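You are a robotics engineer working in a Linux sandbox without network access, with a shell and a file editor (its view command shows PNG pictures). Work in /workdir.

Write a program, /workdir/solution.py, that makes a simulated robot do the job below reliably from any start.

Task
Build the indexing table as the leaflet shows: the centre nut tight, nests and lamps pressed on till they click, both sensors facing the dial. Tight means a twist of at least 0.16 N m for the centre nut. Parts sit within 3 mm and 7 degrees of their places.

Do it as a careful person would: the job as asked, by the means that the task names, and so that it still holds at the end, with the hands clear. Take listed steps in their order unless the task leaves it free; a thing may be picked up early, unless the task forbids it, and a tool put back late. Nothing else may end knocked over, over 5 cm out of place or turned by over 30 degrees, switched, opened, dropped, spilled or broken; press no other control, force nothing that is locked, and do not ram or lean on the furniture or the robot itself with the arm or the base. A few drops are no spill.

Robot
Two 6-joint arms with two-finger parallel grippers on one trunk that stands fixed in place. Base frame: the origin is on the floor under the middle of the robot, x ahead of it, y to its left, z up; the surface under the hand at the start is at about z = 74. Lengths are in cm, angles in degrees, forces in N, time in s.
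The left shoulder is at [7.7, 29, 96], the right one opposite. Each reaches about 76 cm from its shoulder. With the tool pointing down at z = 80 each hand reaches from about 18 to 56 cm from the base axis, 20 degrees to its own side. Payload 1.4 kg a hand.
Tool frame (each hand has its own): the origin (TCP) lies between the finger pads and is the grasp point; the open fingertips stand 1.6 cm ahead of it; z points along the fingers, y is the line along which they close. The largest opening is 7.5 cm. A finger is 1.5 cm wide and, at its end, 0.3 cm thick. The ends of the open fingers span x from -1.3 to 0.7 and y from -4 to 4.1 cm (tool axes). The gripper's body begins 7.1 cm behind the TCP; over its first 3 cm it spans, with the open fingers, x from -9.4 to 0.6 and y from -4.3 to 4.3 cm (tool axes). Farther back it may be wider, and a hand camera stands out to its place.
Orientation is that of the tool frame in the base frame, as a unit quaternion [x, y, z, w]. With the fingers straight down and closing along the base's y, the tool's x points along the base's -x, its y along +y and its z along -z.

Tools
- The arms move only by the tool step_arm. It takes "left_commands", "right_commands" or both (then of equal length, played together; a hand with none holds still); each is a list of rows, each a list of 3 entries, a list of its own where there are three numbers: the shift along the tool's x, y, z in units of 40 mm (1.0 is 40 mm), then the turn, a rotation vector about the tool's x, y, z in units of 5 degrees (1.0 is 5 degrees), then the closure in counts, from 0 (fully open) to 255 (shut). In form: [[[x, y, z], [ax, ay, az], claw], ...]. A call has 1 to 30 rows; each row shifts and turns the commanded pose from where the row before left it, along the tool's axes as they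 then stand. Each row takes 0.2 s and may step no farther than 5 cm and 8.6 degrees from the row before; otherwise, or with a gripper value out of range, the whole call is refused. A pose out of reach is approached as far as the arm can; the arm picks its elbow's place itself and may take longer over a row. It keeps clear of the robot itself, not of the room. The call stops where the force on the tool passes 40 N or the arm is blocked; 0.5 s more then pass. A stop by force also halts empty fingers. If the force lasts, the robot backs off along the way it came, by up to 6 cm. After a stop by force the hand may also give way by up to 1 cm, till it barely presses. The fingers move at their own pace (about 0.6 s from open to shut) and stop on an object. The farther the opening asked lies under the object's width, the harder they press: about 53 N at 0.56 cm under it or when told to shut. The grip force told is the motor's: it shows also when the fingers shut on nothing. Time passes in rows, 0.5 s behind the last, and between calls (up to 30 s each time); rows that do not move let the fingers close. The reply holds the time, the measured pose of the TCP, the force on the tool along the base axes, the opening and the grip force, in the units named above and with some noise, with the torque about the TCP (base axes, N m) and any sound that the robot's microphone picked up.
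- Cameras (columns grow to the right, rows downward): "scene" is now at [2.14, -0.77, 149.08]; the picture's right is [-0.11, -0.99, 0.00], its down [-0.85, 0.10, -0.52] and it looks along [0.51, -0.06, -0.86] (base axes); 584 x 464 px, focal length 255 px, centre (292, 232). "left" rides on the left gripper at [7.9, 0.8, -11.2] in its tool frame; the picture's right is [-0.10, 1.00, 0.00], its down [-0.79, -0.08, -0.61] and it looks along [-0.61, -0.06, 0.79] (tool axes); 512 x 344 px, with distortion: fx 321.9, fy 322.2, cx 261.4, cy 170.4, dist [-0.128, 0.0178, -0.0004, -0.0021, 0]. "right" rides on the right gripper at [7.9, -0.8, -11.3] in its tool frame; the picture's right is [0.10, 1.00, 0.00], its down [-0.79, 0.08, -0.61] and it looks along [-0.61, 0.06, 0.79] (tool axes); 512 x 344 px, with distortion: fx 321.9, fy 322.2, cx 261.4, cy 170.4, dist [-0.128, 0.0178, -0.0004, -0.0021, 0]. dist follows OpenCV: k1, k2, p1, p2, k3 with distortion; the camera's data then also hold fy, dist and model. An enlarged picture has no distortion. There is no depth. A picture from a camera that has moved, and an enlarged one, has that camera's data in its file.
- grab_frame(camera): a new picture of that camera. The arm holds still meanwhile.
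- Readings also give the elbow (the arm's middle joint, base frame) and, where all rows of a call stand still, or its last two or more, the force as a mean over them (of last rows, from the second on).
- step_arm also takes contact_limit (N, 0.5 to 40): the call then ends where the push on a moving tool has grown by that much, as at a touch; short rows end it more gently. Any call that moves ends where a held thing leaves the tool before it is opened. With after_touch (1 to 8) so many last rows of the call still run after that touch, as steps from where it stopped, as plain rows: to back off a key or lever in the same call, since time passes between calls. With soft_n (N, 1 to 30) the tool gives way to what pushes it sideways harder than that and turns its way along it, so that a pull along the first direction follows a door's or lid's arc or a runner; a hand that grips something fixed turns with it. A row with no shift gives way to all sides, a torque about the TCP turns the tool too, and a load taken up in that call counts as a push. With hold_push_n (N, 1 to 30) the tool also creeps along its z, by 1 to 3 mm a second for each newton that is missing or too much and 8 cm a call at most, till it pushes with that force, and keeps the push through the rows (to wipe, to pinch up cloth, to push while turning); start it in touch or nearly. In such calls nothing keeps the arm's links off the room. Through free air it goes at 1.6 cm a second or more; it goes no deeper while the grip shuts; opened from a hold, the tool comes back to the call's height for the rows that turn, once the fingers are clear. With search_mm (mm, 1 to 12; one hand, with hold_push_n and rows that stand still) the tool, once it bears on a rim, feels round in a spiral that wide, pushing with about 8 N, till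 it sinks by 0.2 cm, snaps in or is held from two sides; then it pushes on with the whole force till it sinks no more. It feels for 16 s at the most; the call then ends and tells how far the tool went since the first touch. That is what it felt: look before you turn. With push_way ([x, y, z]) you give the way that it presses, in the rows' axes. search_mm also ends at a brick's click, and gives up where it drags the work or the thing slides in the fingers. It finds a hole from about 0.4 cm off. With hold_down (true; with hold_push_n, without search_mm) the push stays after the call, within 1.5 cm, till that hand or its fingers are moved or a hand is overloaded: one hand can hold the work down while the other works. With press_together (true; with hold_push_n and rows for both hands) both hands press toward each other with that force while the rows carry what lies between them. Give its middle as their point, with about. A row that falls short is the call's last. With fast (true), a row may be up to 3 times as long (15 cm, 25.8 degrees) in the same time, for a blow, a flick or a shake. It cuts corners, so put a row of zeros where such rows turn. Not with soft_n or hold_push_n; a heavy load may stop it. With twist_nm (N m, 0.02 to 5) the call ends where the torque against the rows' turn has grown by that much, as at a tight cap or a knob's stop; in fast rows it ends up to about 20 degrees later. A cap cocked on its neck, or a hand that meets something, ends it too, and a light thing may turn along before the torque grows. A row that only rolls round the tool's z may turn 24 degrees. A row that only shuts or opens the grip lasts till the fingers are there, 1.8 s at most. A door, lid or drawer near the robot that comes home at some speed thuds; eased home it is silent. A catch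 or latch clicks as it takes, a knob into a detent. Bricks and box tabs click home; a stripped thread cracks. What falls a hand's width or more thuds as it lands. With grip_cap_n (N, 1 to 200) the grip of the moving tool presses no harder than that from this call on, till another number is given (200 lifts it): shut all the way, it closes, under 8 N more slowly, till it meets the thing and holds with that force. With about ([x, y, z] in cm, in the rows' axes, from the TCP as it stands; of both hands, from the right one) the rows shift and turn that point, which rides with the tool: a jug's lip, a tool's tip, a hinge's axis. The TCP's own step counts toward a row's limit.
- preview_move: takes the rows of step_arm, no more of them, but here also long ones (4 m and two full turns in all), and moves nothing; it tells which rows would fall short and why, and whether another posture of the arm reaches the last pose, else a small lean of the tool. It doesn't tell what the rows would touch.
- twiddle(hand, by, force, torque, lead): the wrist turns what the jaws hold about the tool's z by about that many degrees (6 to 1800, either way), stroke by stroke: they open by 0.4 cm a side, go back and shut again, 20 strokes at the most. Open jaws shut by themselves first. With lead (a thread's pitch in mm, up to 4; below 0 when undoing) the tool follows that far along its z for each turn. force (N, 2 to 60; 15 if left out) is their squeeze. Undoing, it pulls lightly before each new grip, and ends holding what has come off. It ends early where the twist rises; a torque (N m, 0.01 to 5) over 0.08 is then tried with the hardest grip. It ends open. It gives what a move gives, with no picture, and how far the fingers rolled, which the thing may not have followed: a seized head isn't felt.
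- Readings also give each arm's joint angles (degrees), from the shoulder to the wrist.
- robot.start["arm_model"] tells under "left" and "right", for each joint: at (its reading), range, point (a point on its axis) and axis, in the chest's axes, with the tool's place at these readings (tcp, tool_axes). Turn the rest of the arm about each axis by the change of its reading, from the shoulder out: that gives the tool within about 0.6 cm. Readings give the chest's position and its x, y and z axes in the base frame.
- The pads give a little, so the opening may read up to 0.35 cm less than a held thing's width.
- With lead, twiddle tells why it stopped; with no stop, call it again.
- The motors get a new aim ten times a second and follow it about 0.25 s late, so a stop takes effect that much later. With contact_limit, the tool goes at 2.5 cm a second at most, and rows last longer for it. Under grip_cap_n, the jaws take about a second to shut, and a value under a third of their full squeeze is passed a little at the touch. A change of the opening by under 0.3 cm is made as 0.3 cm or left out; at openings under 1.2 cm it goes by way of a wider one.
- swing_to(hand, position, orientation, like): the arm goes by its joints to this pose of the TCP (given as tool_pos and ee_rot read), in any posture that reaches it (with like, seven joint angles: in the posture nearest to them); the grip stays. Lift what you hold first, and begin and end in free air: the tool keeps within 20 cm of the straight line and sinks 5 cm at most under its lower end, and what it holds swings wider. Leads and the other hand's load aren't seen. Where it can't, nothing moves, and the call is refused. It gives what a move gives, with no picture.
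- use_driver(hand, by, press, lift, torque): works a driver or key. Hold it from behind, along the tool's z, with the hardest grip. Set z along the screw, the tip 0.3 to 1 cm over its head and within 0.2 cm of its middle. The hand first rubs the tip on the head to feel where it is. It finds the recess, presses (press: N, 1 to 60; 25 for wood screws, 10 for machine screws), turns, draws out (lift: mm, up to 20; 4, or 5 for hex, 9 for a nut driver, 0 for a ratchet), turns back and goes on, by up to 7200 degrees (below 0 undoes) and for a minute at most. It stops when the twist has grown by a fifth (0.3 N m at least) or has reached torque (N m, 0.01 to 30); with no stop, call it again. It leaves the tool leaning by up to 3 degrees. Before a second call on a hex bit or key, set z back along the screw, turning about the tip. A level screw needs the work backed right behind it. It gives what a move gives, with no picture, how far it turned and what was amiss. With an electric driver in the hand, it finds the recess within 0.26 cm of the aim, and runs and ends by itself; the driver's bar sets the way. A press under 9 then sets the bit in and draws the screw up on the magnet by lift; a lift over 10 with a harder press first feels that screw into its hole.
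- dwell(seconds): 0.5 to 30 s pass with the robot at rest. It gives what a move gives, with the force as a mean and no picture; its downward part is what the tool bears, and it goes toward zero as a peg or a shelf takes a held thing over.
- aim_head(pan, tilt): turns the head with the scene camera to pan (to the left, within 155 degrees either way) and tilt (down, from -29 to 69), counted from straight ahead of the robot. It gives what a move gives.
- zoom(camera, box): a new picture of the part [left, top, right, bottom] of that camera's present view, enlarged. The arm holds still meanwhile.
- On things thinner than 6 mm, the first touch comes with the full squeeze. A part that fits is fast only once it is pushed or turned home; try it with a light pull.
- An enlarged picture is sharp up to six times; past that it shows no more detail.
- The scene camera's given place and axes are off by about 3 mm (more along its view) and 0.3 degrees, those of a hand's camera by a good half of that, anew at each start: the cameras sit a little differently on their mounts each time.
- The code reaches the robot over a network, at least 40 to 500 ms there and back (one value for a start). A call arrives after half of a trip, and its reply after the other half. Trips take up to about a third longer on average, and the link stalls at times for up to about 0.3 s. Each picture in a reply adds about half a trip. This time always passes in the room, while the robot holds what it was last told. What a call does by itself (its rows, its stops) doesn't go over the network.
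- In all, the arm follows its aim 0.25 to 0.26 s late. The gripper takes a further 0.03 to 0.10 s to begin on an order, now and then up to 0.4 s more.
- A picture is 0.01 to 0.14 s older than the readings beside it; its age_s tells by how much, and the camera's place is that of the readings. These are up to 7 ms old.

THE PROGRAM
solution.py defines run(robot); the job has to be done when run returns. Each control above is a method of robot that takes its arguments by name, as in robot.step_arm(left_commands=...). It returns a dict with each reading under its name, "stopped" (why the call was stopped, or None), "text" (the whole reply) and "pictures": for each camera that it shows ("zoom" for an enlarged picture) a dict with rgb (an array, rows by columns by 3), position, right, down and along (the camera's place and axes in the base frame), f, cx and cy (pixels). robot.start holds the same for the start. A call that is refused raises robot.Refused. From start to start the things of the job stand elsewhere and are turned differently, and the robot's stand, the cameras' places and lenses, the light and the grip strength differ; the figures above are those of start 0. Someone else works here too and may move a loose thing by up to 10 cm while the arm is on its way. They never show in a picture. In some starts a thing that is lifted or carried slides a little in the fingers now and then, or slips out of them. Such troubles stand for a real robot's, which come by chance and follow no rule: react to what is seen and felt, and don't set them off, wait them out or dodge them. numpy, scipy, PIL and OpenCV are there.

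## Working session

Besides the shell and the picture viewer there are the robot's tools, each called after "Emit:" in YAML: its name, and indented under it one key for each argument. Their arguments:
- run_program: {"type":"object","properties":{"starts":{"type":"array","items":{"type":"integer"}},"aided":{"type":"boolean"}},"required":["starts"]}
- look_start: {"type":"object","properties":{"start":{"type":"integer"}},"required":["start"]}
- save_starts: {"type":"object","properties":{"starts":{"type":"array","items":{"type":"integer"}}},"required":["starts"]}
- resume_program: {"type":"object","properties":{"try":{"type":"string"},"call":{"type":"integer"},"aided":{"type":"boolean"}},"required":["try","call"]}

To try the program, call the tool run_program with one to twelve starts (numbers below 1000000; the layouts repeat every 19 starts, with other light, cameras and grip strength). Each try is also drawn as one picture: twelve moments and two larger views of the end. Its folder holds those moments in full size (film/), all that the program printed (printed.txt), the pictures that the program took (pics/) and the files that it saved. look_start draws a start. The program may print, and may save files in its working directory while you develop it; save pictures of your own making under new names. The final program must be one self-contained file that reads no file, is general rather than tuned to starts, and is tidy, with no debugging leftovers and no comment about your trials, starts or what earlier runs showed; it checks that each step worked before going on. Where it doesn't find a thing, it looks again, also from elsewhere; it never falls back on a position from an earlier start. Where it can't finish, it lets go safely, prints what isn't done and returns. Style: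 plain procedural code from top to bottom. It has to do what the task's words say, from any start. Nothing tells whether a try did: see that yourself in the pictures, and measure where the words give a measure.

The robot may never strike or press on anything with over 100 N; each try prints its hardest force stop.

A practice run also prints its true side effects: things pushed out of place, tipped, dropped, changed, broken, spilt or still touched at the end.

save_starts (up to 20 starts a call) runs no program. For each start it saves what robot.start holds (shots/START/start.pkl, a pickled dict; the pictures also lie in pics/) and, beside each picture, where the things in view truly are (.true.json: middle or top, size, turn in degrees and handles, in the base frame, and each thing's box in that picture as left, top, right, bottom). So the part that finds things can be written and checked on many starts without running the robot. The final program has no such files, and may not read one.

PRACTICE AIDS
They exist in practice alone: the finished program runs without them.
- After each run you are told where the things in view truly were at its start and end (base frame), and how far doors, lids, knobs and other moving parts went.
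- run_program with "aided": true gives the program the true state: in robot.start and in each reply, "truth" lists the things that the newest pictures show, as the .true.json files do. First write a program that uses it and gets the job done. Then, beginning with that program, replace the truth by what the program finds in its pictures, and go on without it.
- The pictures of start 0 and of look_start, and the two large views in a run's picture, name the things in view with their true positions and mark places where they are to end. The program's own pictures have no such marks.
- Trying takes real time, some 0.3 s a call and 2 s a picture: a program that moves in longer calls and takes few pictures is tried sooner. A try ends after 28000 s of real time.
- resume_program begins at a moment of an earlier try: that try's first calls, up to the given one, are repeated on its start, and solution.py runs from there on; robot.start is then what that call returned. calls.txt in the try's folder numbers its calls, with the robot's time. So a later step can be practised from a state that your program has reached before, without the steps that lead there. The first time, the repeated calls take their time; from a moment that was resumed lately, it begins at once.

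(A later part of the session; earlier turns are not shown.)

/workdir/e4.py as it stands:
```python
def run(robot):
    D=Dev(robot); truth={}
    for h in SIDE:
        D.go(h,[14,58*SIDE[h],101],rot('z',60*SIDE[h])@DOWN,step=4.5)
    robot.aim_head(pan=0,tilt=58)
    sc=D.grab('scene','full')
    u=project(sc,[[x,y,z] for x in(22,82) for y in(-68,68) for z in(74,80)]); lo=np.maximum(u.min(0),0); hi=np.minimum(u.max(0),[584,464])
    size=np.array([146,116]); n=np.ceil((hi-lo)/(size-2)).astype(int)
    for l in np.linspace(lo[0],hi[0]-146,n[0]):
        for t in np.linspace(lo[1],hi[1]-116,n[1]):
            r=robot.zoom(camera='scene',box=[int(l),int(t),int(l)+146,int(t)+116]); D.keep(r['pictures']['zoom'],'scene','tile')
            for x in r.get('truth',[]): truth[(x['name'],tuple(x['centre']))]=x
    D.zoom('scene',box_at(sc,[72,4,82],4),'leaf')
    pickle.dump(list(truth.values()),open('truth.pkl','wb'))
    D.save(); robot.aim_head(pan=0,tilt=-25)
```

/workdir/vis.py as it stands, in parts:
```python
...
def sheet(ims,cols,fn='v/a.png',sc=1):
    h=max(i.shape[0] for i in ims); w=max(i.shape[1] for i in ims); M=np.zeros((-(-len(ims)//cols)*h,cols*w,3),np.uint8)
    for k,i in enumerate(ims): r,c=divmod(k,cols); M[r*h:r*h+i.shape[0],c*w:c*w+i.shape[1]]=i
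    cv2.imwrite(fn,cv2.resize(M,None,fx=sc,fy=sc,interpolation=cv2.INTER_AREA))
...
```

Emit:
run_program:
  starts: [0,1,2,3,4,5,6,7,8,9]
  aided: true

```text
start 0: the program ran to its end; ended at 10 s after 14 calls; force stops 0; side effects: none; picture: runs/009_start0/film.png
truly, at the start (base frame, cm): short bush middle [31.6, -18.4, 74.6], turned 41.0 degrees; tall bush middle [51.5, 18.7, 74.9], turned -76.0 degrees; drive crank middle [32.2, -30.2, 75.4], turned 146.0 degrees; star wheel middle [39.4, 37.1, 75.8], turned 179.0 degrees; dial plate middle [69.6, 38.9, 75.1], turned -157.0 degrees; red workpiece middle [48.1, -42.7, 75.2], turned -153.0 degrees; yellow workpiece middle [30.9, -9.7, 75.2], turned 45.0 degrees; green workpiece middle [34.9, -50.9, 75.2], turned 61.0 degrees; blue workpiece middle [67.4, -32.7, 75.2], turned -131.0 degrees; sensor post middle [37.6, 27.2, 77.6], turned 137.0 degrees; light sensor middle [48.7, 39.6, 75.4], turned -104.0 degrees; sensor post middle [61.8, 13.7, 77.6], turned -41.0 degrees; light sensor middle [31.7, 38.9, 75.4], turned 109.0 degrees; centre nut middle [31.3, 3.8, 74.8], turned 169.0 degrees; dial nest middle [45.3, -32.2, 74.9], turned 119.0 degrees; dial nest middle [45.7, -21.7, 74.9], turned 49.0 degrees
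truly, at the end (base frame, cm): short bush middle [31.6, -18.4, 74.6], turned 41.0 degrees; tall bush middle [51.5, 18.7, 74.9], turned -76.0 degrees; star wheel middle [39.4, 37.1, 75.8], turned 179.0 degrees; dial plate middle [69.6, 38.9, 75.1], turned -157.0 degrees; red workpiece middle [48.1, -42.7, 75.2], turned -153.0 degrees; yellow workpiece middle [30.9, -9.7, 75.2], turned 45.0 degrees; green workpiece middle [34.9, -50.9, 75.2], turned 61.0 degrees; blue workpiece middle [67.4, -32.7, 75.2], turned -131.0 degrees; sensor post middle [37.6, 27.2, 77.6], turned 137.0 degrees; light sensor middle [48.7, 39.6, 75.4], turned -104.0 degrees; sensor post middle [61.8, 13.7, 77.6], turned -41.0 degrees; light sensor middle [31.7, 38.9, 75.4], turned 109.0 degrees; centre nut middle [31.3, 3.8, 74.8], turned 169.0 degrees; dial nest middle [45.3, -32.2, 74.9], turned 119.0 degrees; dial nest middle [45.7, -21.7, 74.9], turned 49.0 degrees; dial nest middle [65.0, 4.4, 74.9], turned -40.0 degrees

start 1: the program ran to its end; ended at 13 s after 14 calls; force stops 0; side effects: none; picture: runs/009_start1/film.png
truly, at the start (base frame, cm): short bush middle [33.7, 19.0, 74.6], turned 65.0 degrees; tall bush middle [31.0, 32.5, 74.9], turned -80.0 degrees; drive crank middle [58.7, -40.2, 75.4], turned 168.0 degrees; star wheel middle [42.2, 55.7, 75.8], turned -168.0 degrees; dial plate middle [46.7, 37.1, 75.1], turned 6.0 degrees; red workpiece middle [59.9, -8.3, 75.2], turned -43.0 degrees; yellow workpiece middle [44.8, -42.5, 75.2], turned -165.0 degrees; green workpiece middle [54.6, -29.3, 75.2], turned -19.0 degrees; blue workpiece middle [49.0, -28.8, 75.2], turned 141.0 degrees; sensor post middle [65.8, 44.6, 77.6], turned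 156.0 degrees; light sensor middle [54.9, 55.9, 75.4], turned -158.0 degrees; sensor post middle [33.0, 38.6, 77.6], turned 26.0 degrees; light sensor middle [59.1, 30.2, 75.4], turned 45.0 degrees; centre nut middle [62.0, 23.3, 74.8], turned -141.0 degrees; dial nest middle [34.1, -7.8, 74.9], turned 73.0 degrees; dial nest middle [32.6, 3.4, 74.9], turned -5.0 degrees
truly, at the end (base frame, cm): short bush middle [33.7, 19.0, 74.6], turned 65.0 degrees; tall bush middle [31.0, 32.5, 74.9], turned -80.0 degrees; drive crank middle [58.7, -40.2, 75.4], turned 168.0 degrees; star wheel middle [42.2, 55.7, 75.8], turned -168.0 degrees; dial plate middle [46.7, 37.1, 75.1], turned 6.0 degrees; red workpiece middle [59.9, -8.3, 75.2], turned -43.0 degrees; yellow workpiece middle [44.8, -42.5, 75.2], turned -165.0 degrees; light sensor middle [54.9, 55.9, 75.4], turned -158.0 degrees; sensor post middle [33.0, 38.6, 77.6], turned 26.0 degrees; light sensor middle [59.1, 30.2, 75.4], turned 45.0 degrees; centre nut middle [62.0, 23.3, 74.8], turned -141.0 degrees; dial nest middle [34.1, -7.8, 74.9], turned 73.0 degrees; dial nest middle [32.6, 3.4, 74.9], turned -5.0 degrees; dial nest middle [61.3, 2.5, 74.9], turned 113.0 degrees; dial nest middle [66.6, -26.6, 74.9], turned -137.0 degrees; green signal lamp middle [62.4, 12.8, 76.0], turned -41.0 degrees

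start 2: the program ran to its end; ended at 11 s after 14 calls; force stops 0; side effects: none; picture: runs/009_start2/film.png
truly, at the start (base frame, cm): short bush middle [58.8, -23.5, 74.6], turned 43.0 degrees; tall bush middle [34.7, 33.5, 74.9], turned -81.0 degrees; drive crank middle [39.8, -44.1, 75.4], turned -162.0 degrees; star wheel middle [55.5, 44.9, 75.8], turned -150.0 degrees; dial plate middle [59.5, 25.9, 75.1], turned -82.0 degrees; red workpiece middle [52.6, -55.6, 75.2], turned -58.0 degrees; yellow workpiece middle [76.4, -35.2, 75.2], turned 49.0 degrees; green workpiece middle [44.6, -33.4, 75.2], turned -155.0 degrees; blue workpiece middle [34.5, -26.8, 75.2], turned 30.0 degrees; sensor post middle [55.1, 13.2, 77.6], turned 96.0 degrees; light sensor middle [68.4, 3.6, 75.4], turned -105.0 degrees; sensor post middle [39.9, 29.8, 77.6], turned -121.0 degrees; light sensor middle [36.6, 39.3, 75.4], turned 19.0 degrees; centre nut middle [36.9, 2.1, 74.8], turned 114.0 degrees; dial nest middle [69.7, -6.0, 74.9], turned 67.0 degrees; dial nest middle [64.7, -33.1, 74.9], turned -115.0 degrees
truly, at the end (base frame, cm): tall bush middle [34.7, 33.5, 74.9], turned -81.0 degrees; drive crank middle [39.8, -44.1, 75.4], turned -162.0 degrees; star wheel middle [55.5, 44.9, 75.8], turned -150.0 degrees; dial plate middle [59.5, 25.9, 75.1], turned -82.0 degrees; red workpiece middle [52.6, -55.6, 75.2], turned -58.0 degrees; green workpiece middle [44.6, -33.4, 75.2], turned -155.0 degrees; blue workpiece middle [34.5, -26.8, 75.2], turned 30.0 degrees; sensor post middle [55.1, 13.2, 77.6], turned 96.0 degrees; light sensor middle [68.4, 3.6, 75.4], turned -105.0 degrees; sensor post middle [39.9, 29.8, 77.6], turned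 -121.0 degrees; light sensor middle [36.6, 39.3, 75.4], turned 19.0 degrees; centre nut middle [36.9, 2.1, 74.8], turned 114.0 degrees; dial nest middle [69.7, -6.0, 74.9], turned 67.0 degrees; dial nest middle [36.0, -17.0, 74.9], turned 5.0 degrees; dial nest middle [66.6, -24.0, 74.9], turned 97.0 degrees; green signal lamp middle [55.8, -37.5, 76.0], turned -137.0 degrees

start 3: the program ran to its end; ended at 10 s after 14 calls; force stops 0; side effects: none; picture: runs/009_start3/film.png
truly, at the start (base frame, cm): short bush middle [40.9, -32.7, 74.6], turned 149.0 degrees; tall bush middle [29.1, 49.5, 74.9], turned -147.0 degrees; drive crank middle [33.4, -23.6, 75.4], turned -161.0 degrees; star wheel middle [37.0, 26.3, 75.8], turned 45.0 degrees; dial plate middle [53.5, 30.6, 75.1], turned 173.0 degrees; red workpiece middle [31.1, -4.3, 75.2], turned 71.0 degrees; yellow workpiece middle [63.1, -32.6, 75.2], turned 161.0 degrees; green workpiece middle [66.9, -10.0, 75.2], turned -65.0 degrees; blue workpiece middle [50.0, -38.6, 75.2], turned -145.0 degrees; sensor post middle [48.8, 48.0, 77.6], turned 178.0 degrees; light sensor middle [71.1, 42.8, 75.4], turned -65.0 degrees; sensor post middle [64.9, 30.4, 77.6], turned -82.0 degrees; light sensor middle [35.4, 54.9, 75.4], turned -16.0 degrees; centre nut middle [32.6, 42.6, 74.8], turned -18.0 degrees; dial nest middle [44.1, -22.7, 74.9], turned -54.0 degrees; dial nest middle [73.9, -16.6, 74.9], turned 180.0 degrees
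truly, at the end (base frame, cm): tall bush middle [29.1, 49.5, 74.9], turned -147.0 degrees; star wheel middle [37.0, 26.3, 75.8], turned 45.0 degrees; dial plate middle [53.5, 30.6, 75.1], turned 173.0 degrees; green workpiece middle [66.9, -10.0, 75.2], turned -65.0 degrees; sensor post middle [48.8, 48.0, 77.6], turned 178.0 degrees; light sensor middle [71.1, 42.8, 75.4], turned -65.0 degrees; sensor post middle [64.9, 30.4, 77.6], turned -82.0 degrees; light sensor middle [35.4, 54.9, 75.4], turned -16.0 degrees; centre nut middle [32.6, 42.6, 74.8], turned -18.0 degrees; dial nest middle [73.9, -16.6, 74.9], turned 180.0 degrees; dial nest middle [62.5, 10.4, 74.9], turned 117.0 degrees; dial nest middle [53.2, -19.5, 74.9], turned 165.0 degrees; green signal lamp middle [39.8, -39.0, 76.0], turned 102.0 degrees; red signal lamp middle [59.2, -18.0, 75.9], turned -106.0 degrees

start 4: the program ran to its end; ended at 15 s after 14 calls; force stops 0; side effects: none; picture: runs/009_start4/film.png
truly, at the start (base frame, cm): short bush middle [34.0, 9.3, 74.6], turned 178.0 degrees; tall bush middle [32.3, -3.1, 74.9], turned 53.0 degrees; drive crank middle [56.5, -50.6, 75.4], turned -19.0 degrees; star wheel middle [62.5, 39.8, 75.8], turned 61.0 degrees; dial plate middle [47.5, 17.6, 75.1], turned 178.0 degrees; red workpiece middle [60.1, -26.3, 75.2], turned 1.0 degrees; yellow workpiece middle [54.6, -31.1, 75.2], turned -68.0 degrees; green workpiece middle [50.9, -41.0, 75.2], turned -4.0 degrees; blue workpiece middle [36.8, -44.6, 75.2], turned -94.0 degrees; sensor post middle [40.2, 33.0, 77.6], turned -54.0 degrees; light sensor middle [34.7, 18.0, 75.4], turned 59.0 degrees; sensor post middle [35.0, 40.2, 77.6], turned 111.0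 degrees; light sensor middle [41.0, 44.9, 75.4], turned 65.0 degrees; centre nut middle [63.5, -6.3, 74.8], turned -130.0 degrees; dial nest middle [65.1, 2.2, 74.9], turned 96.0 degrees; dial nest middle [43.3, -48.0, 74.9], turned -142.0 degrees
truly, at the end (base frame, cm): short bush middle [34.0, 9.3, 74.6], turned 178.0 degrees; tall bush middle [32.3, -3.1, 74.9], turned 53.0 degrees; drive crank middle [56.5, -50.6, 75.4], turned -19.0 degrees; star wheel middle [62.5, 39.8, 75.8], turned 61.0 degrees; dial plate middle [47.5, 17.6, 75.1], turned 178.0 degrees; red workpiece middle [60.1, -26.3, 75.2], turned 1.0 degrees; yellow workpiece middle [54.6, -31.1, 75.2], turned -68.0 degrees; green workpiece middle [50.9, -41.0, 75.2], turned -4.0 degrees; blue workpiece middle [36.8, -44.6, 75.2], turned -94.0 degrees; sensor post middle [40.2, 33.0, 77.6], turned -54.0 degrees; light sensor middle [34.7, 18.0, 75.4], turned 59.0 degrees; sensor post middle [35.0, 40.2, 77.6], turned 111.0 degrees; light sensor middle [41.0, 44.9, 75.4], turned 65.0 degrees; centre nut middle [63.5, -6.3, 74.8], turned -130.0 degrees; dial nest middle [65.1, 2.2, 74.9], turned 96.0 degrees; dial nest middle [43.3, -48.0, 74.9], turned -142.0 degrees

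start 5: the program ran to its end; ended at 9 s after 14 calls; force stops 0; side effects: none; picture: runs/009_start5/film.png
truly, at the start (base frame, cm): short bush middle [34.3, -13.0, 74.6], turned 39.0 degrees; tall bush middle [37.5, 18.3, 74.9], turned -6.0 degrees; drive crank middle [33.7, -28.8, 75.4], turned -89.0 degrees; star wheel middle [37.6, 29.9, 75.8], turned -140.0 degrees; dial plate middle [58.3, 45.2, 75.1], turned 14.0 degrees; yellow workpiece middle [43.2, -35.9, 75.2], turned 5.0 degrees; green workpiece middle [64.6, -14.0, 75.2], turned -93.0 degrees; blue workpiece middle [42.4, -49.1, 75.2], turned 24.0 degrees; sensor post middle [37.6, 46.8, 77.6], turned 44.0 degrees; light sensor middle [35.3, 41.1, 75.4], turned -49.0 degrees; sensor post middle [48.2, 30.0, 77.6], turned -61.0 degrees; light sensor middle [54.2, 20.2, 75.4], turned -102.0 degrees; centre nut middle [43.8, 42.2, 74.8], turned 142.0 degrees; dial nest middle [43.8, -42.2, 74.9], turned 116.0 degrees; dial nest middle [50.9, -33.9, 74.9], turned 145.0 degrees; dial nest middle [35.5, -42.6, 74.9], turned -158.0 degrees
truly, at the end (base frame, cm): tall bush middle [37.5, 18.3, 74.9], turned -6.0 degrees; star wheel middle [37.6, 29.9, 75.8], turned -140.0 degrees; dial plate middle [58.3, 45.2, 75.1], turned 14.0 degrees; green workpiece middle [64.6, -14.0, 75.2], turned -93.0 degrees; blue workpiece middle [42.4, -49.1, 75.2], turned 24.0 degrees; sensor post middle [37.6, 46.8, 77.6], turned 44.0 degrees; light sensor middle [35.3, 41.1, 75.4], turned -49.0 degrees; sensor post middle [48.2, 30.0, 77.6], turned -61.0 degrees; light sensor middle [54.2, 20.2, 75.4], turned -102.0 degrees; centre nut middle [43.8, 42.2, 74.8], turned 142.0 degrees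; dial nest middle [43.8, -42.2, 74.9], turned 116.0 degrees; dial nest middle [35.5, -42.6, 74.9], turned -158.0 degrees; green signal lamp middle [70.0, -21.3, 76.0], turned -147.0 degrees; red signal lamp middle [47.2, -22.5, 75.9], turned -156.0 degrees

start 6: the program ran to its end; ended at 13 s after 14 calls; force stops 0; side effects: none; picture: runs/009_start6/film.png
truly, at the start (base frame, cm): short bush middle [33.1, -18.0, 74.6], turned 91.0 degrees; tall bush middle [33.9, 6.9, 74.9], turned -50.0 degrees; drive crank middle [38.6, -57.1, 75.4], turned 58.0 degrees; star wheel middle [38.2, 16.6, 75.8], turned -76.0 degrees; dial plate middle [53.8, 20.1, 75.1], turned -173.0 degrees; red workpiece middle [49.0, -43.9, 75.2], turned -79.0 degrees; yellow workpiece middle [38.9, -39.6, 75.2], turned -14.0 degrees; green workpiece middle [69.3, -45.4, 75.2], turned 101.0 degrees; blue workpiece middle [32.1, -43.5, 75.2], turned 18.0 degrees; sensor post middle [38.7, 29.5, 77.6], turned -54.0 degrees; sensor post middle [54.3, 38.9, 77.6], turned -3.0 degrees; light sensor middle [62.1, 6.1, 75.4], turned -103.0 degrees; centre nut middle [31.6, -0.1, 74.8], turned -174.0 degrees; dial nest middle [31.5, -33.8, 74.9], turned -133.0 degrees; dial nest middle [40.8, -30.3, 74.9], turned 66.0 degrees; dial nest middle [55.4, -58.8, 74.9], turned 143.0 degrees
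truly, at the end (base frame, cm): short bush middle [33.1, -18.0, 74.6], turned 91.0 degrees; tall bush middle [33.9, 6.9, 74.9], turned -50.0 degrees; drive crank middle [38.6, -57.1, 75.4], turned 58.0 degrees; star wheel middle [38.2, 16.6, 75.8], turned -76.0 degrees; dial plate middle [53.8, 20.1, 75.1], turned -173.0 degrees; red workpiece middle [49.0, -43.9, 75.2], turned -79.0 degrees; yellow workpiece middle [38.9, -39.6, 75.2], turned -14.0 degrees; green workpiece middle [69.3, -45.4, 75.2], turned 101.0 degrees; blue workpiece middle [32.1, -43.5, 75.2], turned 18.0 degrees; sensor post middle [38.7, 29.5, 77.6], turned -54.0 degrees; sensor post middle [54.3, 38.9, 77.6], turned -3.0 degrees; light sensor middle [62.1, 6.1, 75.4], turned -103.0 degrees; centre nut middle [31.6, -0.1, 74.8], turned -174.0 degrees; dial nest middle [31.5, -33.8, 74.9], turned -133.0 degrees; dial nest middle [40.8, -30.3, 74.9], turned 66.0 degrees; dial nest middle [55.4, -58.8, 74.9], turned 143.0 degrees

start 7: the program ran to its end; ended at 10 s after 14 calls; force stops 0; side effects: none; picture: runs/009_start7/film.png
truly, at the start (base frame, cm): short bush middle [62.8, -21.2, 74.6], turned -5.0 degrees; tall bush middle [48.5, 46.2, 74.9], turned 120.0 degrees; drive crank middle [34.7, -27.3, 75.4], turned -38.0 degrees; star wheel middle [60.8, 18.5, 75.8], turned -140.0 degrees; dial plate middle [64.8, 36.7, 75.1], turned -30.0 degrees; red workpiece middle [55.5, -45.6, 75.2], turned -148.0 degrees; yellow workpiece middle [32.0, -41.0, 75.2], turned 109.0 degrees; green workpiece middle [38.3, -46.6, 75.2], turned 141.0 degrees; blue workpiece middle [60.2, -35.9, 75.2], turned -28.0 degrees; sensor post middle [36.9, 30.2, 77.6], turned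 13.0 degrees; light sensor middle [34.3, 41.1, 75.4], turned 116.0 degrees; sensor post middle [45.6, 17.2, 77.6], turned 44.0 degrees; light sensor middle [48.3, 32.2, 75.4], turned 170.0 degrees; centre nut middle [39.2, 49.4, 74.8], turned 14.0 degrees; dial nest middle [54.7, -20.3, 74.9], turned 168.0 degrees; dial nest middle [47.6, -48.0, 74.9], turned -164.0 degrees
truly, at the end (base frame, cm): short bush middle [62.8, -21.2, 74.6], turned -5.0 degrees; tall bush middle [48.5, 46.2, 74.9], turned 120.0 degrees; star wheel middle [60.8, 18.5, 75.8], turned -140.0 degrees; dial plate middle [64.8, 36.7, 75.1], turned -30.0 degrees; red workpiece middle [55.5, -45.6, 75.2], turned -148.0 degrees; yellow workpiece middle [32.0, -41.0, 75.2], turned 109.0 degrees; green workpiece middle [38.3, -46.6, 75.2], turned 141.0 degrees; sensor post middle [36.9, 30.2, 77.6], turned 13.0 degrees; light sensor middle [34.3, 41.1, 75.4], turned 116.0 degrees; sensor post middle [45.6, 17.2, 77.6], turned 44.0 degrees; light sensor middle [48.3, 32.2, 75.4], turned 170.0 degrees; centre nut middle [39.2, 49.4, 74.8], turned 14.0 degrees; dial nest middle [54.7, -20.3, 74.9], turned 168.0 degrees; dial nest middle [47.6, -48.0, 74.9], turned -164.0 degrees

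start 8: the program ran to its end; ended at 10 s after 16 calls; force stops 0; side effects: none; picture: runs/009_start8/film.png
truly, at the start (base frame, cm): short bush middle [31.3, 1.0, 74.6], turned -121.0 degrees; tall bush middle [31.9, -7.8, 74.9], turned -52.0 degrees; drive crank middle [35.3, -41.1, 75.4], turned -112.0 degrees; star wheel middle [35.7, 26.9, 75.8], turned 13.0 degrees; dial plate middle [53.5, 29.0, 75.1], turned -82.0 degrees; red workpiece middle [54.6, -28.1, 75.2], turned -84.0 degrees; yellow workpiece middle [39.7, -26.0, 75.2], turned -140.0 degrees; green workpiece middle [32.1, -21.4, 75.2], turned 100.0 degrees; blue workpiece middle [65.9, -47.1, 75.2], turned 86.0 degrees; sensor post middle [37.0, 44.2, 77.6], turned 77.0 degrees; light sensor middle [35.4, 36.5, 75.4], turned 98.0 degrees; sensor post middle [42.4, 40.9, 77.6], turned 138.0 degrees; light sensor middle [41.7, 50.2, 75.4], turned -78.0 degrees; dial nest middle [54.8, -22.3, 74.9], turned 78.0 degrees; dial nest middle [43.9, -19.3, 74.9], turned -40.0 degrees; dial nest middle [32.3, -28.2, 74.9], turned 108.0 degrees
truly, at the end (base frame, cm): short bush middle [31.3, 1.0, 74.6], turned -121.0 degrees; tall bush middle [31.9, -7.8, 74.9], turned -52.0 degrees; drive crank middle [35.3, -41.1, 75.4], turned -112.0 degrees; star wheel middle [35.7, 26.9, 75.8], turned 13.0 degrees; dial plate middle [53.5, 29.0, 75.1], turned -82.0 degrees; red workpiece middle [54.6, -28.1, 75.2], turned -84.0 degrees; yellow workpiece middle [39.7, -26.0, 75.2], turned -140.0 degrees; green workpiece middle [32.1, -21.4, 75.2], turned 100.0 degrees; blue workpiece middle [65.9, -47.1, 75.2], turned 86.0 degrees; sensor post middle [37.0, 44.2, 77.6], turned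 77.0 degrees; light sensor middle [35.4, 36.5, 75.4], turned 98.0 degrees; sensor post middle [42.4, 40.9, 77.6], turned 138.0 degrees; light sensor middle [41.7, 50.2, 75.4], turned -78.0 degrees; centre nut middle [77.0, 24.4, 74.8], turned -59.0 degrees; dial nest middle [54.8, -22.3, 74.9], turned 78.0 degrees; dial nest middle [43.9, -19.3, 74.9], turned -40.0 degrees

start 9: the program ran to its end; ended at 10 s after 14 calls; force stops 0; side effects: none; picture: runs/009_start9/film.png
truly, at the start (base frame, cm): short bush middle [50.0, -51.8, 74.6], turned 142.0 degrees; tall bush middle [31.1, 2.3, 74.9], turned 6.0 degrees; drive crank middle [30.7, -21.2, 75.4], turned -136.0 degrees; star wheel middle [31.9, 14.2, 75.8], turned 83.0 degrees; dial plate middle [54.0, 22.6, 75.1], turned -160.0 degrees; red workpiece middle [32.3, -39.8, 75.2], turned -116.0 degrees; yellow workpiece middle [41.1, -49.3, 75.2], turned -32.0 degrees; green workpiece middle [33.9, -10.1, 75.2], turned -136.0 degrees; blue workpiece middle [39.3, -35.8, 75.2], turned 45.0 degrees; sensor post middle [43.1, 43.3, 77.6], turned 78.0 degrees; light sensor middle [62.3, 44.7, 75.4], turned -113.0 degrees; sensor post middle [40.6, 20.0, 77.6], turned 122.0 degrees; light sensor middle [67.7, 0.4, 75.4], turned -106.0 degrees; centre nut middle [61.5, 4.4, 74.8], turned -110.0 degrees; dial nest middle [67.1, -37.1, 74.9], turned -125.0 degrees; dial nest middle [32.9, -32.4, 74.9], turned 26.0 degrees
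truly, at the end (base frame, cm): short bush middle [50.0, -51.8, 74.6], turned 142.0 degrees; tall bush middle [31.1, 2.3, 74.9], turned 6.0 degrees; drive crank middle [30.7, -21.2, 75.4], turned -136.0 degrees; star wheel middle [31.9, 14.2, 75.8], turned 83.0 degrees; dial plate middle [54.0, 22.6, 75.1], turned -160.0 degrees; red workpiece middle [32.3, -39.8, 75.2], turned -116.0 degrees; yellow workpiece middle [41.1, -49.3, 75.2], turned -32.0 degrees; green workpiece middle [33.9, -10.1, 75.2], turned -136.0 degrees; blue workpiece middle [39.3, -35.8, 75.2], turned 45.0 degrees; light sensor middle [62.3, 44.7, 75.4], turned -113.0 degrees; sensor post middle [40.6, 20.0, 77.6], turned 122.0 degrees; light sensor middle [67.7, 0.4, 75.4], turned -106.0 degrees; centre nut middle [61.5, 4.4, 74.8], turned -110.0 degrees; dial nest middle [32.9, -32.4, 74.9], turned 26.0 degrees; dial nest middle [62.7, -20.0, 74.9], turned -165.0 degrees; dial nest middle [59.3, -33.0, 74.9], turned -170.0 degrees
```

Emit:
run_program:
  starts: [10,11,12,13,14,15,16,17,18]
  aided: true

```text
start 10: the program ran to its end; ended at 9 s after 14 calls; force stops 0; side effects: none; picture: runs/010_start10/film.png
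truly, at the start (base frame, cm): short bush middle [41.4, -20.5, 74.6], turned -68.0 degrees; tall bush middle [40.7, 18.0, 74.9], turned 43.0 degrees; drive crank middle [37.8, -48.2, 75.4], turned 167.0 degrees; star wheel middle [37.9, 34.0, 75.8], turned -140.0 degrees; dial plate middle [56.4, 23.9, 75.1], turned -171.0 degrees; red workpiece middle [66.6, -41.6, 75.2], turned -50.0 degrees; yellow workpiece middle [53.7, -47.6, 75.2], turned 110.0 degrees; green workpiece middle [33.7, -16.6, 75.2], turned 168.0 degrees; blue workpiece middle [44.1, -32.7, 75.2], turned 51.0 degrees; sensor post middle [68.0, 46.6, 77.6], turned -84.0 degrees; light sensor middle [51.9, 45.4, 75.4], turned -81.0 degrees; sensor post middle [69.0, 41.8, 77.6], turned 170.0 degrees; centre nut middle [34.9, 18.4, 74.8], turned -43.0 degrees; dial nest middle [68.5, -34.6, 74.9], turned -165.0 degrees; dial nest middle [55.5, -19.7, 74.9], turned 35.0 degrees; dial nest middle [31.7, 3.6, 74.9], turned -113.0 degrees
truly, at the end (base frame, cm): short bush middle [41.4, -20.5, 74.6], turned -68.0 degrees; tall bush middle [40.7, 18.0, 74.9], turned 43.0 degrees; drive crank middle [37.8, -48.2, 75.4], turned 167.0 degrees; star wheel middle [37.9, 34.0, 75.8], turned -140.0 degrees; dial plate middle [56.4, 23.9, 75.1], turned -171.0 degrees; red workpiece middle [66.6, -41.6, 75.2], turned -50.0 degrees; yellow workpiece middle [53.7, -47.6, 75.2], turned 110.0 degrees; green workpiece middle [33.7, -16.6, 75.2], turned 168.0 degrees; light sensor middle [51.9, 45.4, 75.4], turned -81.0 degrees; centre nut middle [34.9, 18.4, 74.8], turned -43.0 degrees; dial nest middle [68.5, -34.6, 74.9], turned -165.0 degrees; dial nest middle [55.5, -19.7, 74.9], turned 35.0 degrees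; dial nest middle [31.7, 3.6, 74.9], turned -113.0 degrees; dial nest middle [32.3, -6.7, 74.9], turned 14.0 degrees; green signal lamp middle [47.0, -23.2, 76.0], turned -90.0 degrees; red signal lamp middle [37.2, -33.9, 75.9], turned -27.0 degrees

start 11: the program ran to its end; ended at 12 s after 14 calls; force stops 0; side effects: none; picture: runs/010_start11/film.png
truly, at the start (base frame, cm): short bush middle [43.5, -19.5, 74.6], turned 153.0 degrees; tall bush middle [62.8, -1.2, 74.9], turned 15.0 degrees; drive crank middle [34.4, -31.2, 75.4], turned 15.0 degrees; star wheel middle [38.5, 21.8, 75.8], turned 89.0 degrees; dial plate middle [54.7, 27.7, 75.1], turned -39.0 degrees; red workpiece middle [46.7, -45.8, 75.2], turned -170.0 degrees; yellow workpiece middle [39.8, -40.5, 75.2], turned 173.0 degrees; green workpiece middle [56.7, -45.9, 75.2], turned 173.0 degrees; blue workpiece middle [61.2, -26.8, 75.2], turned 124.0 degrees; sensor post middle [30.4, 14.6, 77.6], turned 162.0 degrees; light sensor middle [64.0, 47.4, 75.4], turned 156.0 degrees; sensor post middle [32.9, 48.2, 77.6], turned 53.0 degrees; light sensor middle [50.7, 47.1, 75.4], turned -135.0 degrees; centre nut middle [37.2, 34.0, 74.8], turned -82.0 degrees; dial nest middle [61.2, -34.0, 74.9], turned 117.0 degrees; dial nest middle [31.3, -8.6, 74.9], turned -134.0 degrees
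truly, at the end (base frame, cm): short bush middle [43.5, -19.5, 74.6], turned 153.0 degrees; tall bush middle [62.8, -1.2, 74.9], turned 15.0 degrees; star wheel middle [38.5, 21.8, 75.8], turned 89.0 degrees; dial plate middle [54.7, 27.7, 75.1], turned -39.0 degrees; red workpiece middle [46.7, -45.8, 75.2], turned -170.0 degrees; yellow workpiece middle [39.8, -40.5, 75.2], turned 173.0 degrees; green workpiece middle [56.7, -45.9, 75.2], turned 173.0 degrees; blue workpiece middle [61.2, -26.8, 75.2], turned 124.0 degrees; sensor post middle [30.4, 14.6, 77.6], turned 162.0 degrees; light sensor middle [64.0, 47.4, 75.4], turned 156.0 degrees; light sensor middle [50.7, 47.1, 75.4], turned -135.0 degrees; centre nut middle [37.2, 34.0, 74.8], turned -82.0 degrees; dial nest middle [61.2, -34.0, 74.9], turned 117.0 degrees; dial nest middle [31.3, -8.6, 74.9], turned -134.0 degrees; dial nest middle [44.6, -27.7, 74.9], turned 2.0 degrees; green signal lamp middle [34.4, -22.0, 76.0], turned 104.0 degrees

start 12: the program ran to its end; ended at 12 s after 14 calls; force stops 0; side effects: none; picture: runs/010_start12/film.png
truly, at the start (base frame, cm): short bush middle [52.4, -29.2, 74.6], turned -20.0 degrees; tall bush middle [48.5, 40.7, 74.9], turned 51.0 degrees; drive crank middle [51.5, -48.7, 75.4], turned 150.0 degrees; star wheel middle [69.4, 44.6, 75.8], turned -176.0 degrees; dial plate middle [54.0, 23.5, 75.1], turned -158.0 degrees; red workpiece middle [30.6, -26.8, 75.2], turned 171.0 degrees; yellow workpiece middle [31.0, -13.9, 75.2], turned -132.0 degrees; green workpiece middle [69.9, -25.3, 75.2], turned -64.0 degrees; blue workpiece middle [67.7, -37.0, 75.2], turned 21.0 degrees; sensor post middle [37.7, 24.8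, 77.6], turned -41.0 degrees; light sensor middle [70.6, 30.4, 75.4], turned 138.0 degrees; sensor post middle [42.7, 38.9, 77.6], turned 84.0 degrees; light sensor middle [47.8, 48.8, 75.4], turned -20.0 degrees; centre nut middle [33.2, 12.5, 74.8], turned 32.0 degrees; dial nest middle [44.7, -23.8, 74.9], turned 64.0 degrees; dial nest middle [33.2, -45.6, 74.9], turned 116.0 degrees
truly, at the end (base frame, cm): short bush middle [52.4, -29.2, 74.6], turned -20.0 degrees; tall bush middle [48.5, 40.7, 74.9], turned 51.0 degrees; drive crank middle [51.5, -48.7, 75.4], turned 150.0 degrees; dial plate middle [54.0, 23.5, 75.1], turned -158.0 degrees; yellow workpiece middle [31.0, -13.9, 75.2], turned -132.0 degrees; green workpiece middle [69.9, -25.3, 75.2], turned -64.0 degrees; blue workpiece middle [67.7, -37.0, 75.2], turned 21.0 degrees; sensor post middle [37.7, 24.8, 77.6], turned -41.0 degrees; light sensor middle [70.6, 30.4, 75.4], turned 138.0 degrees; sensor post middle [42.7, 38.9, 77.6], turned 84.0 degrees; light sensor middle [47.8, 48.8, 75.4], turned -20.0 degrees; centre nut middle [33.2, 12.5, 74.8], turned 32.0 degrees; dial nest middle [44.7, -23.8, 74.9], turned 64.0 degrees; dial nest middle [33.2, -45.6, 74.9], turned 116.0 degrees; dial nest middle [63.7, -0.2, 74.9], turned 114.0 degrees; dial nest middle [37.0, -38.2, 74.9], turned -147.0 degrees

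start 13: the program ran to its end; ended at 10 s after 14 calls; force stops 0; side effects: none; picture: runs/010_start13/film.png
truly, at the start (base frame, cm): short bush middle [59.7, -23.4, 74.6], turned 17.0 degrees; tall bush middle [39.3, 49.5, 74.9], turned -65.0 degrees; drive crank middle [73.4, -18.3, 75.4], turned -36.0 degrees; star wheel middle [40.6, 57.9, 75.8], turned 165.0 degrees; dial plate middle [55.9, 37.3, 75.1], turned 139.0 degrees; red workpiece middle [40.4, -8.6, 75.2], turned -50.0 degrees; yellow workpiece middle [70.6, -35.8, 75.2], turned 157.0 degrees; green workpiece middle [64.3, 13.8, 75.2], turned -130.0 degrees; blue workpiece middle [32.7, -19.9, 75.2], turned 144.0 degrees; sensor post middle [57.1, 58.7, 77.6], turned -92.0 degrees; light sensor middle [51.2, 53.8, 75.4], turned -16.0 degrees; sensor post middle [34.3, 32.6, 77.6], turned -158.0 degrees; light sensor middle [34.7, 40.4, 75.4], turned 109.0 degrees; centre nut middle [33.4, 10.3, 74.8], turned 126.0 degrees; dial nest middle [47.7, -16.4, 74.9], turned -160.0 degrees; dial nest middle [45.6, -31.1, 74.9], turned -63.0 degrees
truly, at the end (base frame, cm): short bush middle [59.7, -23.4, 74.6], turned 17.0 degrees; tall bush middle [39.3, 49.5, 74.9], turned -65.0 degrees; drive crank middle [73.4, -18.3, 75.4], turned -36.0 degrees; star wheel middle [40.6, 57.9, 75.8], turned 165.0 degrees; dial plate middle [55.9, 37.3, 75.1], turned 139.0 degrees; red workpiece middle [40.4, -8.6, 75.2], turned -50.0 degrees; yellow workpiece middle [70.6, -35.8, 75.2], turned 157.0 degrees; green workpiece middle [64.3, 13.8, 75.2], turned -130.0 degrees; sensor post middle [57.1, 58.7, 77.6], turned -92.0 degrees; light sensor middle [51.2, 53.8, 75.4], turned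 -16.0 degrees; sensor post middle [34.3, 32.6, 77.6], turned -158.0 degrees; light sensor middle [34.7, 40.4, 75.4], turned 109.0 degrees; centre nut middle [33.4, 10.3, 74.8], turned 126.0 degrees; dial nest middle [47.7, -16.4, 74.9], turned -160.0 degrees; dial nest middle [31.9, 17.7, 74.9], turned -72.0 degrees; dial nest middle [59.6, -16.8, 74.9], turned -116.0 degrees

start 14: the program ran to its end; ended at 11 s after 16 calls; force stops 0; side effects: none; picture: runs/010_start14/film.png
truly, at the start (base frame, cm): short bush middle [58.5, -23.3, 74.6], turned -75.0 degrees; tall bush middle [30.3, -2.2, 74.9], turned -41.0 degrees; drive crank middle [47.3, -25.4, 75.4], turned -6.0 degrees; star wheel middle [36.0, 36.0, 75.8], turned -74.0 degrees; dial plate middle [51.4, 34.5, 75.1], turned 0.0 degrees; red workpiece middle [70.8, -17.1, 75.2], turned -170.0 degrees; yellow workpiece middle [46.9, -12.8, 75.2], turned 138.0 degrees; green workpiece middle [65.6, 3.1, 75.2], turned -15.0 degrees; blue workpiece middle [51.4, -38.7, 75.2], turned -6.0 degrees; sensor post middle [41.6, 55.0, 77.6], turned 84.0 degrees; light sensor middle [36.0, 55.8, 75.4], turned -52.0 degrees; sensor post middle [31.0, 48.0, 77.6], turned 19.0 degrees; light sensor middle [66.3, 53.5, 75.4], turned 82.0 degrees; centre nut middle [62.1, 27.7, 74.8], turned -96.0 degrees; dial nest middle [58.6, -16.6, 74.9], turned 161.0 degrees; dial nest middle [62.3, 12.0, 74.9], turned 175.0 degrees
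truly, at the end (base frame, cm): star wheel middle [36.0, 36.0, 75.8], turned -74.0 degrees; dial plate middle [51.4, 34.5, 75.1], turned 0.0 degrees; red workpiece middle [70.8, -17.1, 75.2], turned -170.0 degrees; green workpiece middle [65.6, 3.1, 75.2], turned -15.0 degrees; sensor post middle [41.6, 55.0, 77.6], turned 84.0 degrees; light sensor middle [36.0, 55.8, 75.4], turned -52.0 degrees; sensor post middle [31.0, 48.0, 77.6], turned 19.0 degrees; light sensor middle [66.3, 53.5, 75.4], turned 82.0 degrees; centre nut middle [62.1, 27.7, 74.8], turned -96.0 degrees; dial nest middle [58.6, -16.6, 74.9], turned 161.0 degrees; dial nest middle [62.3, 12.0, 74.9], turned 175.0 degrees; dial nest middle [31.0, 5.8, 74.9], turned 92.0 degrees; green signal lamp middle [59.9, -10.0, 76.0], turned -26.0 degrees

start 15: the program ran to its end; ended at 9 s after 14 calls; force stops 0; side effects: none; picture: runs/010_start15/film.png
truly, at the start (base frame, cm): short bush middle [33.1, -18.6, 74.6], turned -138.0 degrees; tall bush middle [41.2, 43.3, 74.9], turned -98.0 degrees; drive crank middle [35.9, -28.4, 75.4], turned 28.0 degrees; star wheel middle [33.9, 27.1, 75.8], turned -155.0 degrees; dial plate middle [56.6, 25.1, 75.1], turned 175.0 degrees; red workpiece middle [55.2, -26.3, 75.2], turned 167.0 degrees; green workpiece middle [48.9, -28.7, 75.2], turned 92.0 degrees; blue workpiece middle [38.1, -41.7, 75.2], turned 173.0 degrees; sensor post middle [35.1, 17.5, 77.6], turned 136.0 degrees; light sensor middle [44.8, 21.2, 75.4], turned 47.0 degrees; sensor post middle [43.3, 32.9, 77.6], turned -38.0 degrees; light sensor middle [53.1, 52.6, 75.4], turned -174.0 degrees; centre nut middle [33.0, 9.9, 74.8], turned -164.0 degrees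; dial nest middle [61.9, -12.4, 74.9], turned -168.0 degrees; dial nest middle [32.8, -1.2, 74.9], turned -147.0 degrees; dial nest middle [52.8, -44.3, 74.9], turned 101.0 degrees
truly, at the end (base frame, cm): tall bush middle [41.2, 43.3, 74.9], turned -98.0 degrees; star wheel middle [33.9, 27.1, 75.8], turned -155.0 degrees; dial plate middle [56.6, 25.1, 75.1], turned 175.0 degrees; blue workpiece middle [38.1, -41.7, 75.2], turned 173.0 degrees; sensor post middle [35.1, 17.5, 77.6], turned 136.0 degrees; light sensor middle [44.8, 21.2, 75.4], turned 47.0 degrees; sensor post middle [43.3, 32.9, 77.6], turned -38.0 degrees; light sensor middle [53.1, 52.6, 75.4], turned -174.0 degrees; centre nut middle [33.0, 9.9, 74.8], turned -164.0 degrees; dial nest middle [61.9, -12.4, 74.9], turned -168.0 degrees; dial nest middle [52.8, -44.3, 74.9], turned 101.0 degrees; green signal lamp middle [62.5, -4.6, 76.0], turned 28.0 degrees; red signal lamp middle [74.5, -27.6, 75.9], turned 33.0 degrees

start 16: the program ran to its end; ended at 10 s after 14 calls; force stops 0; side effects: none; picture: runs/010_start16/film.png
truly, at the start (base frame, cm): short bush middle [39.2, -14.2, 74.6], turned 106.0 degrees; tall bush middle [37.7, 12.8, 74.9], turned 161.0 degrees; drive crank middle [59.6, -34.2, 75.4], turned -101.0 degrees; star wheel middle [38.3, 32.4, 75.8], turned 39.0 degrees; dial plate middle [55.3, 36.1, 75.1], turned -94.0 degrees; red workpiece middle [46.3, -21.6, 75.2], turned 128.0 degrees; yellow workpiece middle [40.8, -26.1, 75.2], turned -174.0 degrees; green workpiece middle [50.1, -14.3, 75.2], turned -56.0 degrees; blue workpiece middle [42.5, -48.5, 75.2], turned -170.0 degrees; sensor post middle [40.2, 21.5, 77.6],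 turned -68.0 degrees; sensor post middle [70.5, 51.4, 77.6], turned -29.0 degrees; light sensor middle [41.9, 43.3, 75.4], turned -10.0 degrees; centre nut middle [55.2, 55.4, 74.8], turned -15.0 degrees; dial nest middle [36.6, -0.8, 74.9], turned -103.0 degrees; dial nest middle [67.8, -17.5, 74.9], turned 52.0 degrees; dial nest middle [70.3, -0.6, 74.9], turned -77.0 degrees
truly, at the end (base frame, cm): short bush middle [39.2, -14.2, 74.6], turned 106.0 degrees; tall bush middle [37.7, 12.8, 74.9], turned 161.0 degrees; drive crank middle [59.6, -34.2, 75.4], turned -101.0 degrees; star wheel middle [38.3, 32.4, 75.8], turned 39.0 degrees; dial plate middle [55.3, 36.1, 75.1], turned -94.0 degrees; red workpiece middle [46.3, -21.6, 75.2], turned 128.0 degrees; yellow workpiece middle [40.8, -26.1, 75.2], turned -174.0 degrees; green workpiece middle [50.1, -14.3, 75.2], turned -56.0 degrees; blue workpiece middle [42.5, -48.5, 75.2], turned -170.0 degrees; sensor post middle [40.2, 21.5, 77.6], turned -68.0 degrees; sensor post middle [70.5, 51.4, 77.6], turned -29.0 degrees; light sensor middle [41.9, 43.3, 75.4], turned -10.0 degrees; centre nut middle [55.2, 55.4, 74.8], turned -15.0 degrees; dial nest middle [36.6, -0.8, 74.9], turned -103.0 degrees; dial nest middle [67.8, -17.5, 74.9], turned 52.0 degrees; dial nest middle [70.3, -0.6, 74.9], turned -77.0 degrees

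start 17: the program ran to its end; ended at 10 s after 14 calls; force stops 0; side effects: none; picture: runs/010_start17/film.png
truly, at the start (base frame, cm): short bush middle [30.2, 11.0, 74.6], turned -20.0 degrees; tall bush middle [30.3, 20.2, 74.9], turned 8.0 degrees; drive crank middle [34.0, -22.7, 75.4], turned -8.0 degrees; star wheel middle [35.9, 30.8, 75.8], turned -85.0 degrees; dial plate middle [53.5, 26.0, 75.1], turned 36.0 degrees; red workpiece middle [61.5, -24.4, 75.2], turned -108.0 degrees; yellow workpiece middle [35.0, -33.6, 75.2], turned -73.0 degrees; green workpiece middle [34.4, -45.4, 75.2], turned -179.0 degrees; blue workpiece middle [44.5, -43.7, 75.2], turned -17.0 degrees; sensor post middle [41.9, 51.2, 77.6], turned 57.0 degrees; sensor post middle [37.8, 19.5, 77.6], turned -70.0 degrees; light sensor middle [58.0, 42.3, 75.4], turned 125.0 degrees; centre nut middle [61.9, -2.3, 74.8], turned 68.0 degrees; dial nest middle [66.2, -13.8, 74.9], turned -165.0 degrees; dial nest middle [31.5, 3.6, 74.9], turned 116.0 degrees; dial nest middle [44.4, -26.1, 74.9], turned -24.0 degrees
truly, at the end (base frame, cm): short bush middle [30.2, 11.0, 74.6], turned -20.0 degrees; tall bush middle [30.3, 20.2, 74.9], turned 8.0 degrees; drive crank middle [34.0, -22.7, 75.4], turned -8.0 degrees; star wheel middle [35.9, 30.8, 75.8], turned -85.0 degrees; dial plate middle [53.5, 26.0, 75.1], turned 36.0 degrees; red workpiece middle [61.5, -24.4, 75.2], turned -108.0 degrees; green workpiece middle [34.4, -45.4, 75.2], turned -179.0 degrees; blue workpiece middle [44.5, -43.7, 75.2], turned -17.0 degrees; sensor post middle [41.9, 51.2, 77.6], turned 57.0 degrees; sensor post middle [37.8, 19.5, 77.6], turned -70.0 degrees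; light sensor middle [58.0, 42.3, 75.4], turned 125.0 degrees; centre nut middle [61.9, -2.3, 74.8], turned 68.0 degrees; dial nest middle [66.2, -13.8, 74.9], turned -165.0 degrees; dial nest middle [31.5, 3.6, 74.9], turned 116.0 degrees; dial nest middle [44.4, -26.1, 74.9], turned -24.0 degrees; dial nest middle [54.8, -39.2, 74.9], turned -30.0 degrees

start 18: the program ran to its end; ended at 13 s after 14 calls; force stops 0; side effects: none; picture: runs/010_start18/film.png
truly, at the start (base frame, cm): short bush middle [60.1, -16.7, 74.6], turned 50.0 degrees; tall bush middle [48.9, 59.0, 74.9], turned 37.0 degrees; drive crank middle [35.4, -3.8, 75.4], turned -149.0 degrees; star wheel middle [29.9, 38.7, 75.8], turned 122.0 degrees; dial plate middle [48.0, 41.6, 75.1], turned -81.0 degrees; red workpiece middle [38.5, -22.3, 75.2], turned 1.0 degrees; yellow workpiece middle [29.6, -32.7, 75.2], turned -166.0 degrees; green workpiece middle [25.6, -13.0, 75.2], turned 22.0 degrees; blue workpiece middle [46.1, -5.2, 75.2], turned 147.0 degrees; sensor post middle [37.6, 54.5, 77.6], turned 172.0 degrees; light sensor middle [54.6, 56.3, 75.4], turned 71.0 degrees; sensor post middle [62.6, 62.7, 77.6], turned 153.0 degrees; light sensor middle [62.5, 39.8, 75.4], turned 157.0 degrees; centre nut middle [30.3, 57.2, 74.8], turned 43.0 degrees; dial nest middle [62.2, 1.4, 74.9], turned 173.0 degrees; dial nest middle [60.3, 12.2, 74.9], turned -47.0 degrees
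truly, at the end (base frame, cm): short bush middle [60.1, -16.7, 74.6], turned 50.0 degrees; drive crank middle [35.4, -3.8, 75.4], turned -149.0 degrees; star wheel middle [29.9, 38.7, 75.8], turned 122.0 degrees; dial plate middle [48.0, 41.6, 75.1], turned -81.0 degrees; blue workpiece middle [46.1, -5.2, 75.2], turned 147.0 degrees; light sensor middle [54.6, 56.3, 75.4], turned 71.0 degrees; sensor post middle [62.6, 62.7, 77.6], turned 153.0 degrees; dial nest middle [62.2, 1.4, 74.9], turned 173.0 degrees; dial nest middle [60.3, 12.2, 74.9], turned -47.0 degrees; red signal lamp middle [53.2, -6.2, 75.9], turned -31.0 degrees
```

```bash
cd /workdir; python3 - <<'EOF'
from vis import *
import glob,collections
full={'short bush':1,'tall bush':1,'drive crank':1,'star wheel':1,'dial plate':1,'red workpiece':1,'yellow workpiece':1,'green workpiece':1,'blue workpiece':1,'sensor post':2,'light sensor':2,'centre nut':1,'dial nest':4,'green signal lamp':1,'red signal lamp':1}
ims=[];leaf=[]
for s in range(19):
    d=f'runs/{"009" if s<10 else "010"}_start{s}'
    T=pickle.load(open(d+'/truth.pkl','rb')); c=collections.Counter(t['name'] for t in T)
    far=sorted([(round(min(np.hypot(t['centre'][0]-6,t['centre'][1]-y) for y in(30,-30))),t['name']) for t in T])[-2:]
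    print(s,len(T),{k:v-c[k] for k,v in full.items() if c[k]!=v},far)
    P=pickle.load(open(d+'/pics.pkl','rb')); 
    if s in(8,10,13,18,6,16): ims.append(cv2.resize(P[0]['rgb'][70:330,60:524,::-1],None,fx=1.25,fy=1.25))
    p=P[-1]; leaf.append(p['rgb'][232:,:,::-1])
sheet(ims,3); sheet(leaf,4,'v/b.png',0.7)
EOF
```

```text
0 16 {'dial nest': 2, 'green signal lamp': 1, 'red signal lamp': 1} [(61, 'blue workpiece'), (64, 'dial plate')]
1 16 {'dial nest': 2, 'green signal lamp': 1, 'red signal lamp': 1} [(58, 'red workpiece'), (62, 'sensor post')]
2 16 {'dial nest': 2, 'green signal lamp': 1, 'red signal lamp': 1} [(68, 'light sensor'), (71, 'yellow workpiece')]
3 16 {'dial nest': 2, 'green signal lamp': 1, 'red signal lamp': 1} [(66, 'light sensor'), (69, 'dial nest')]
4 16 {'dial nest': 2, 'green signal lamp': 1, 'red signal lamp': 1} [(62, 'centre nut'), (65, 'dial nest')]
5 16 {'dial nest': 2, 'green signal lamp': 1, 'red signal lamp': 1} [(54, 'dial plate'), (61, 'green workpiece')]
6 16 {'dial nest': 2, 'green signal lamp': 1, 'red signal lamp': 1} [(61, 'light sensor'), (65, 'green workpiece')]
7 16 {'dial nest': 2, 'green signal lamp': 1, 'red signal lamp': 1} [(57, 'short bush'), (59, 'dial plate')]
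8 16 {'dial nest': 2, 'green signal lamp': 1, 'red signal lamp': 1} [(62, 'blue workpiece'), (71, 'centre nut')]
9 16 {'dial nest': 2, 'green signal lamp': 1, 'red signal lamp': 1} [(62, 'dial nest'), (68, 'light sensor')]
10 16 {'dial nest': 2, 'green signal lamp': 1, 'red signal lamp': 1} [(64, 'sensor post'), (64, 'sensor post')]
11 16 {'dial nest': 2, 'green signal lamp': 1, 'red signal lamp': 1} [(61, 'light sensor'), (64, 'tall bush')]
12 16 {'dial nest': 2, 'green signal lamp': 1, 'red signal lamp': 1} [(65, 'light sensor'), (65, 'star wheel')]
13 16 {'dial nest': 2, 'green signal lamp': 1, 'red signal lamp': 1} [(65, 'yellow workpiece'), (68, 'drive crank')]
14 16 {'dial nest': 2, 'green signal lamp': 1, 'red signal lamp': 1} [(65, 'light sensor'), (66, 'red workpiece')]
15 16 {'dial nest': 2, 'green signal lamp': 1, 'red signal lamp': 1} [(52, 'light sensor'), (59, 'dial nest')]
16 16 {'dial nest': 2, 'green signal lamp': 1, 'red signal lamp': 1} [(63, 'light sensor'), (68, 'sensor post')]
17 16 {'dial nest': 2, 'green signal lamp': 1, 'red signal lamp': 1} [(62, 'centre nut'), (62, 'dial nest')]
18 16 {'dial nest': 2, 'green signal lamp': 1, 'red signal lamp': 1} [(63, 'dial nest'), (65, 'sensor post')]
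```

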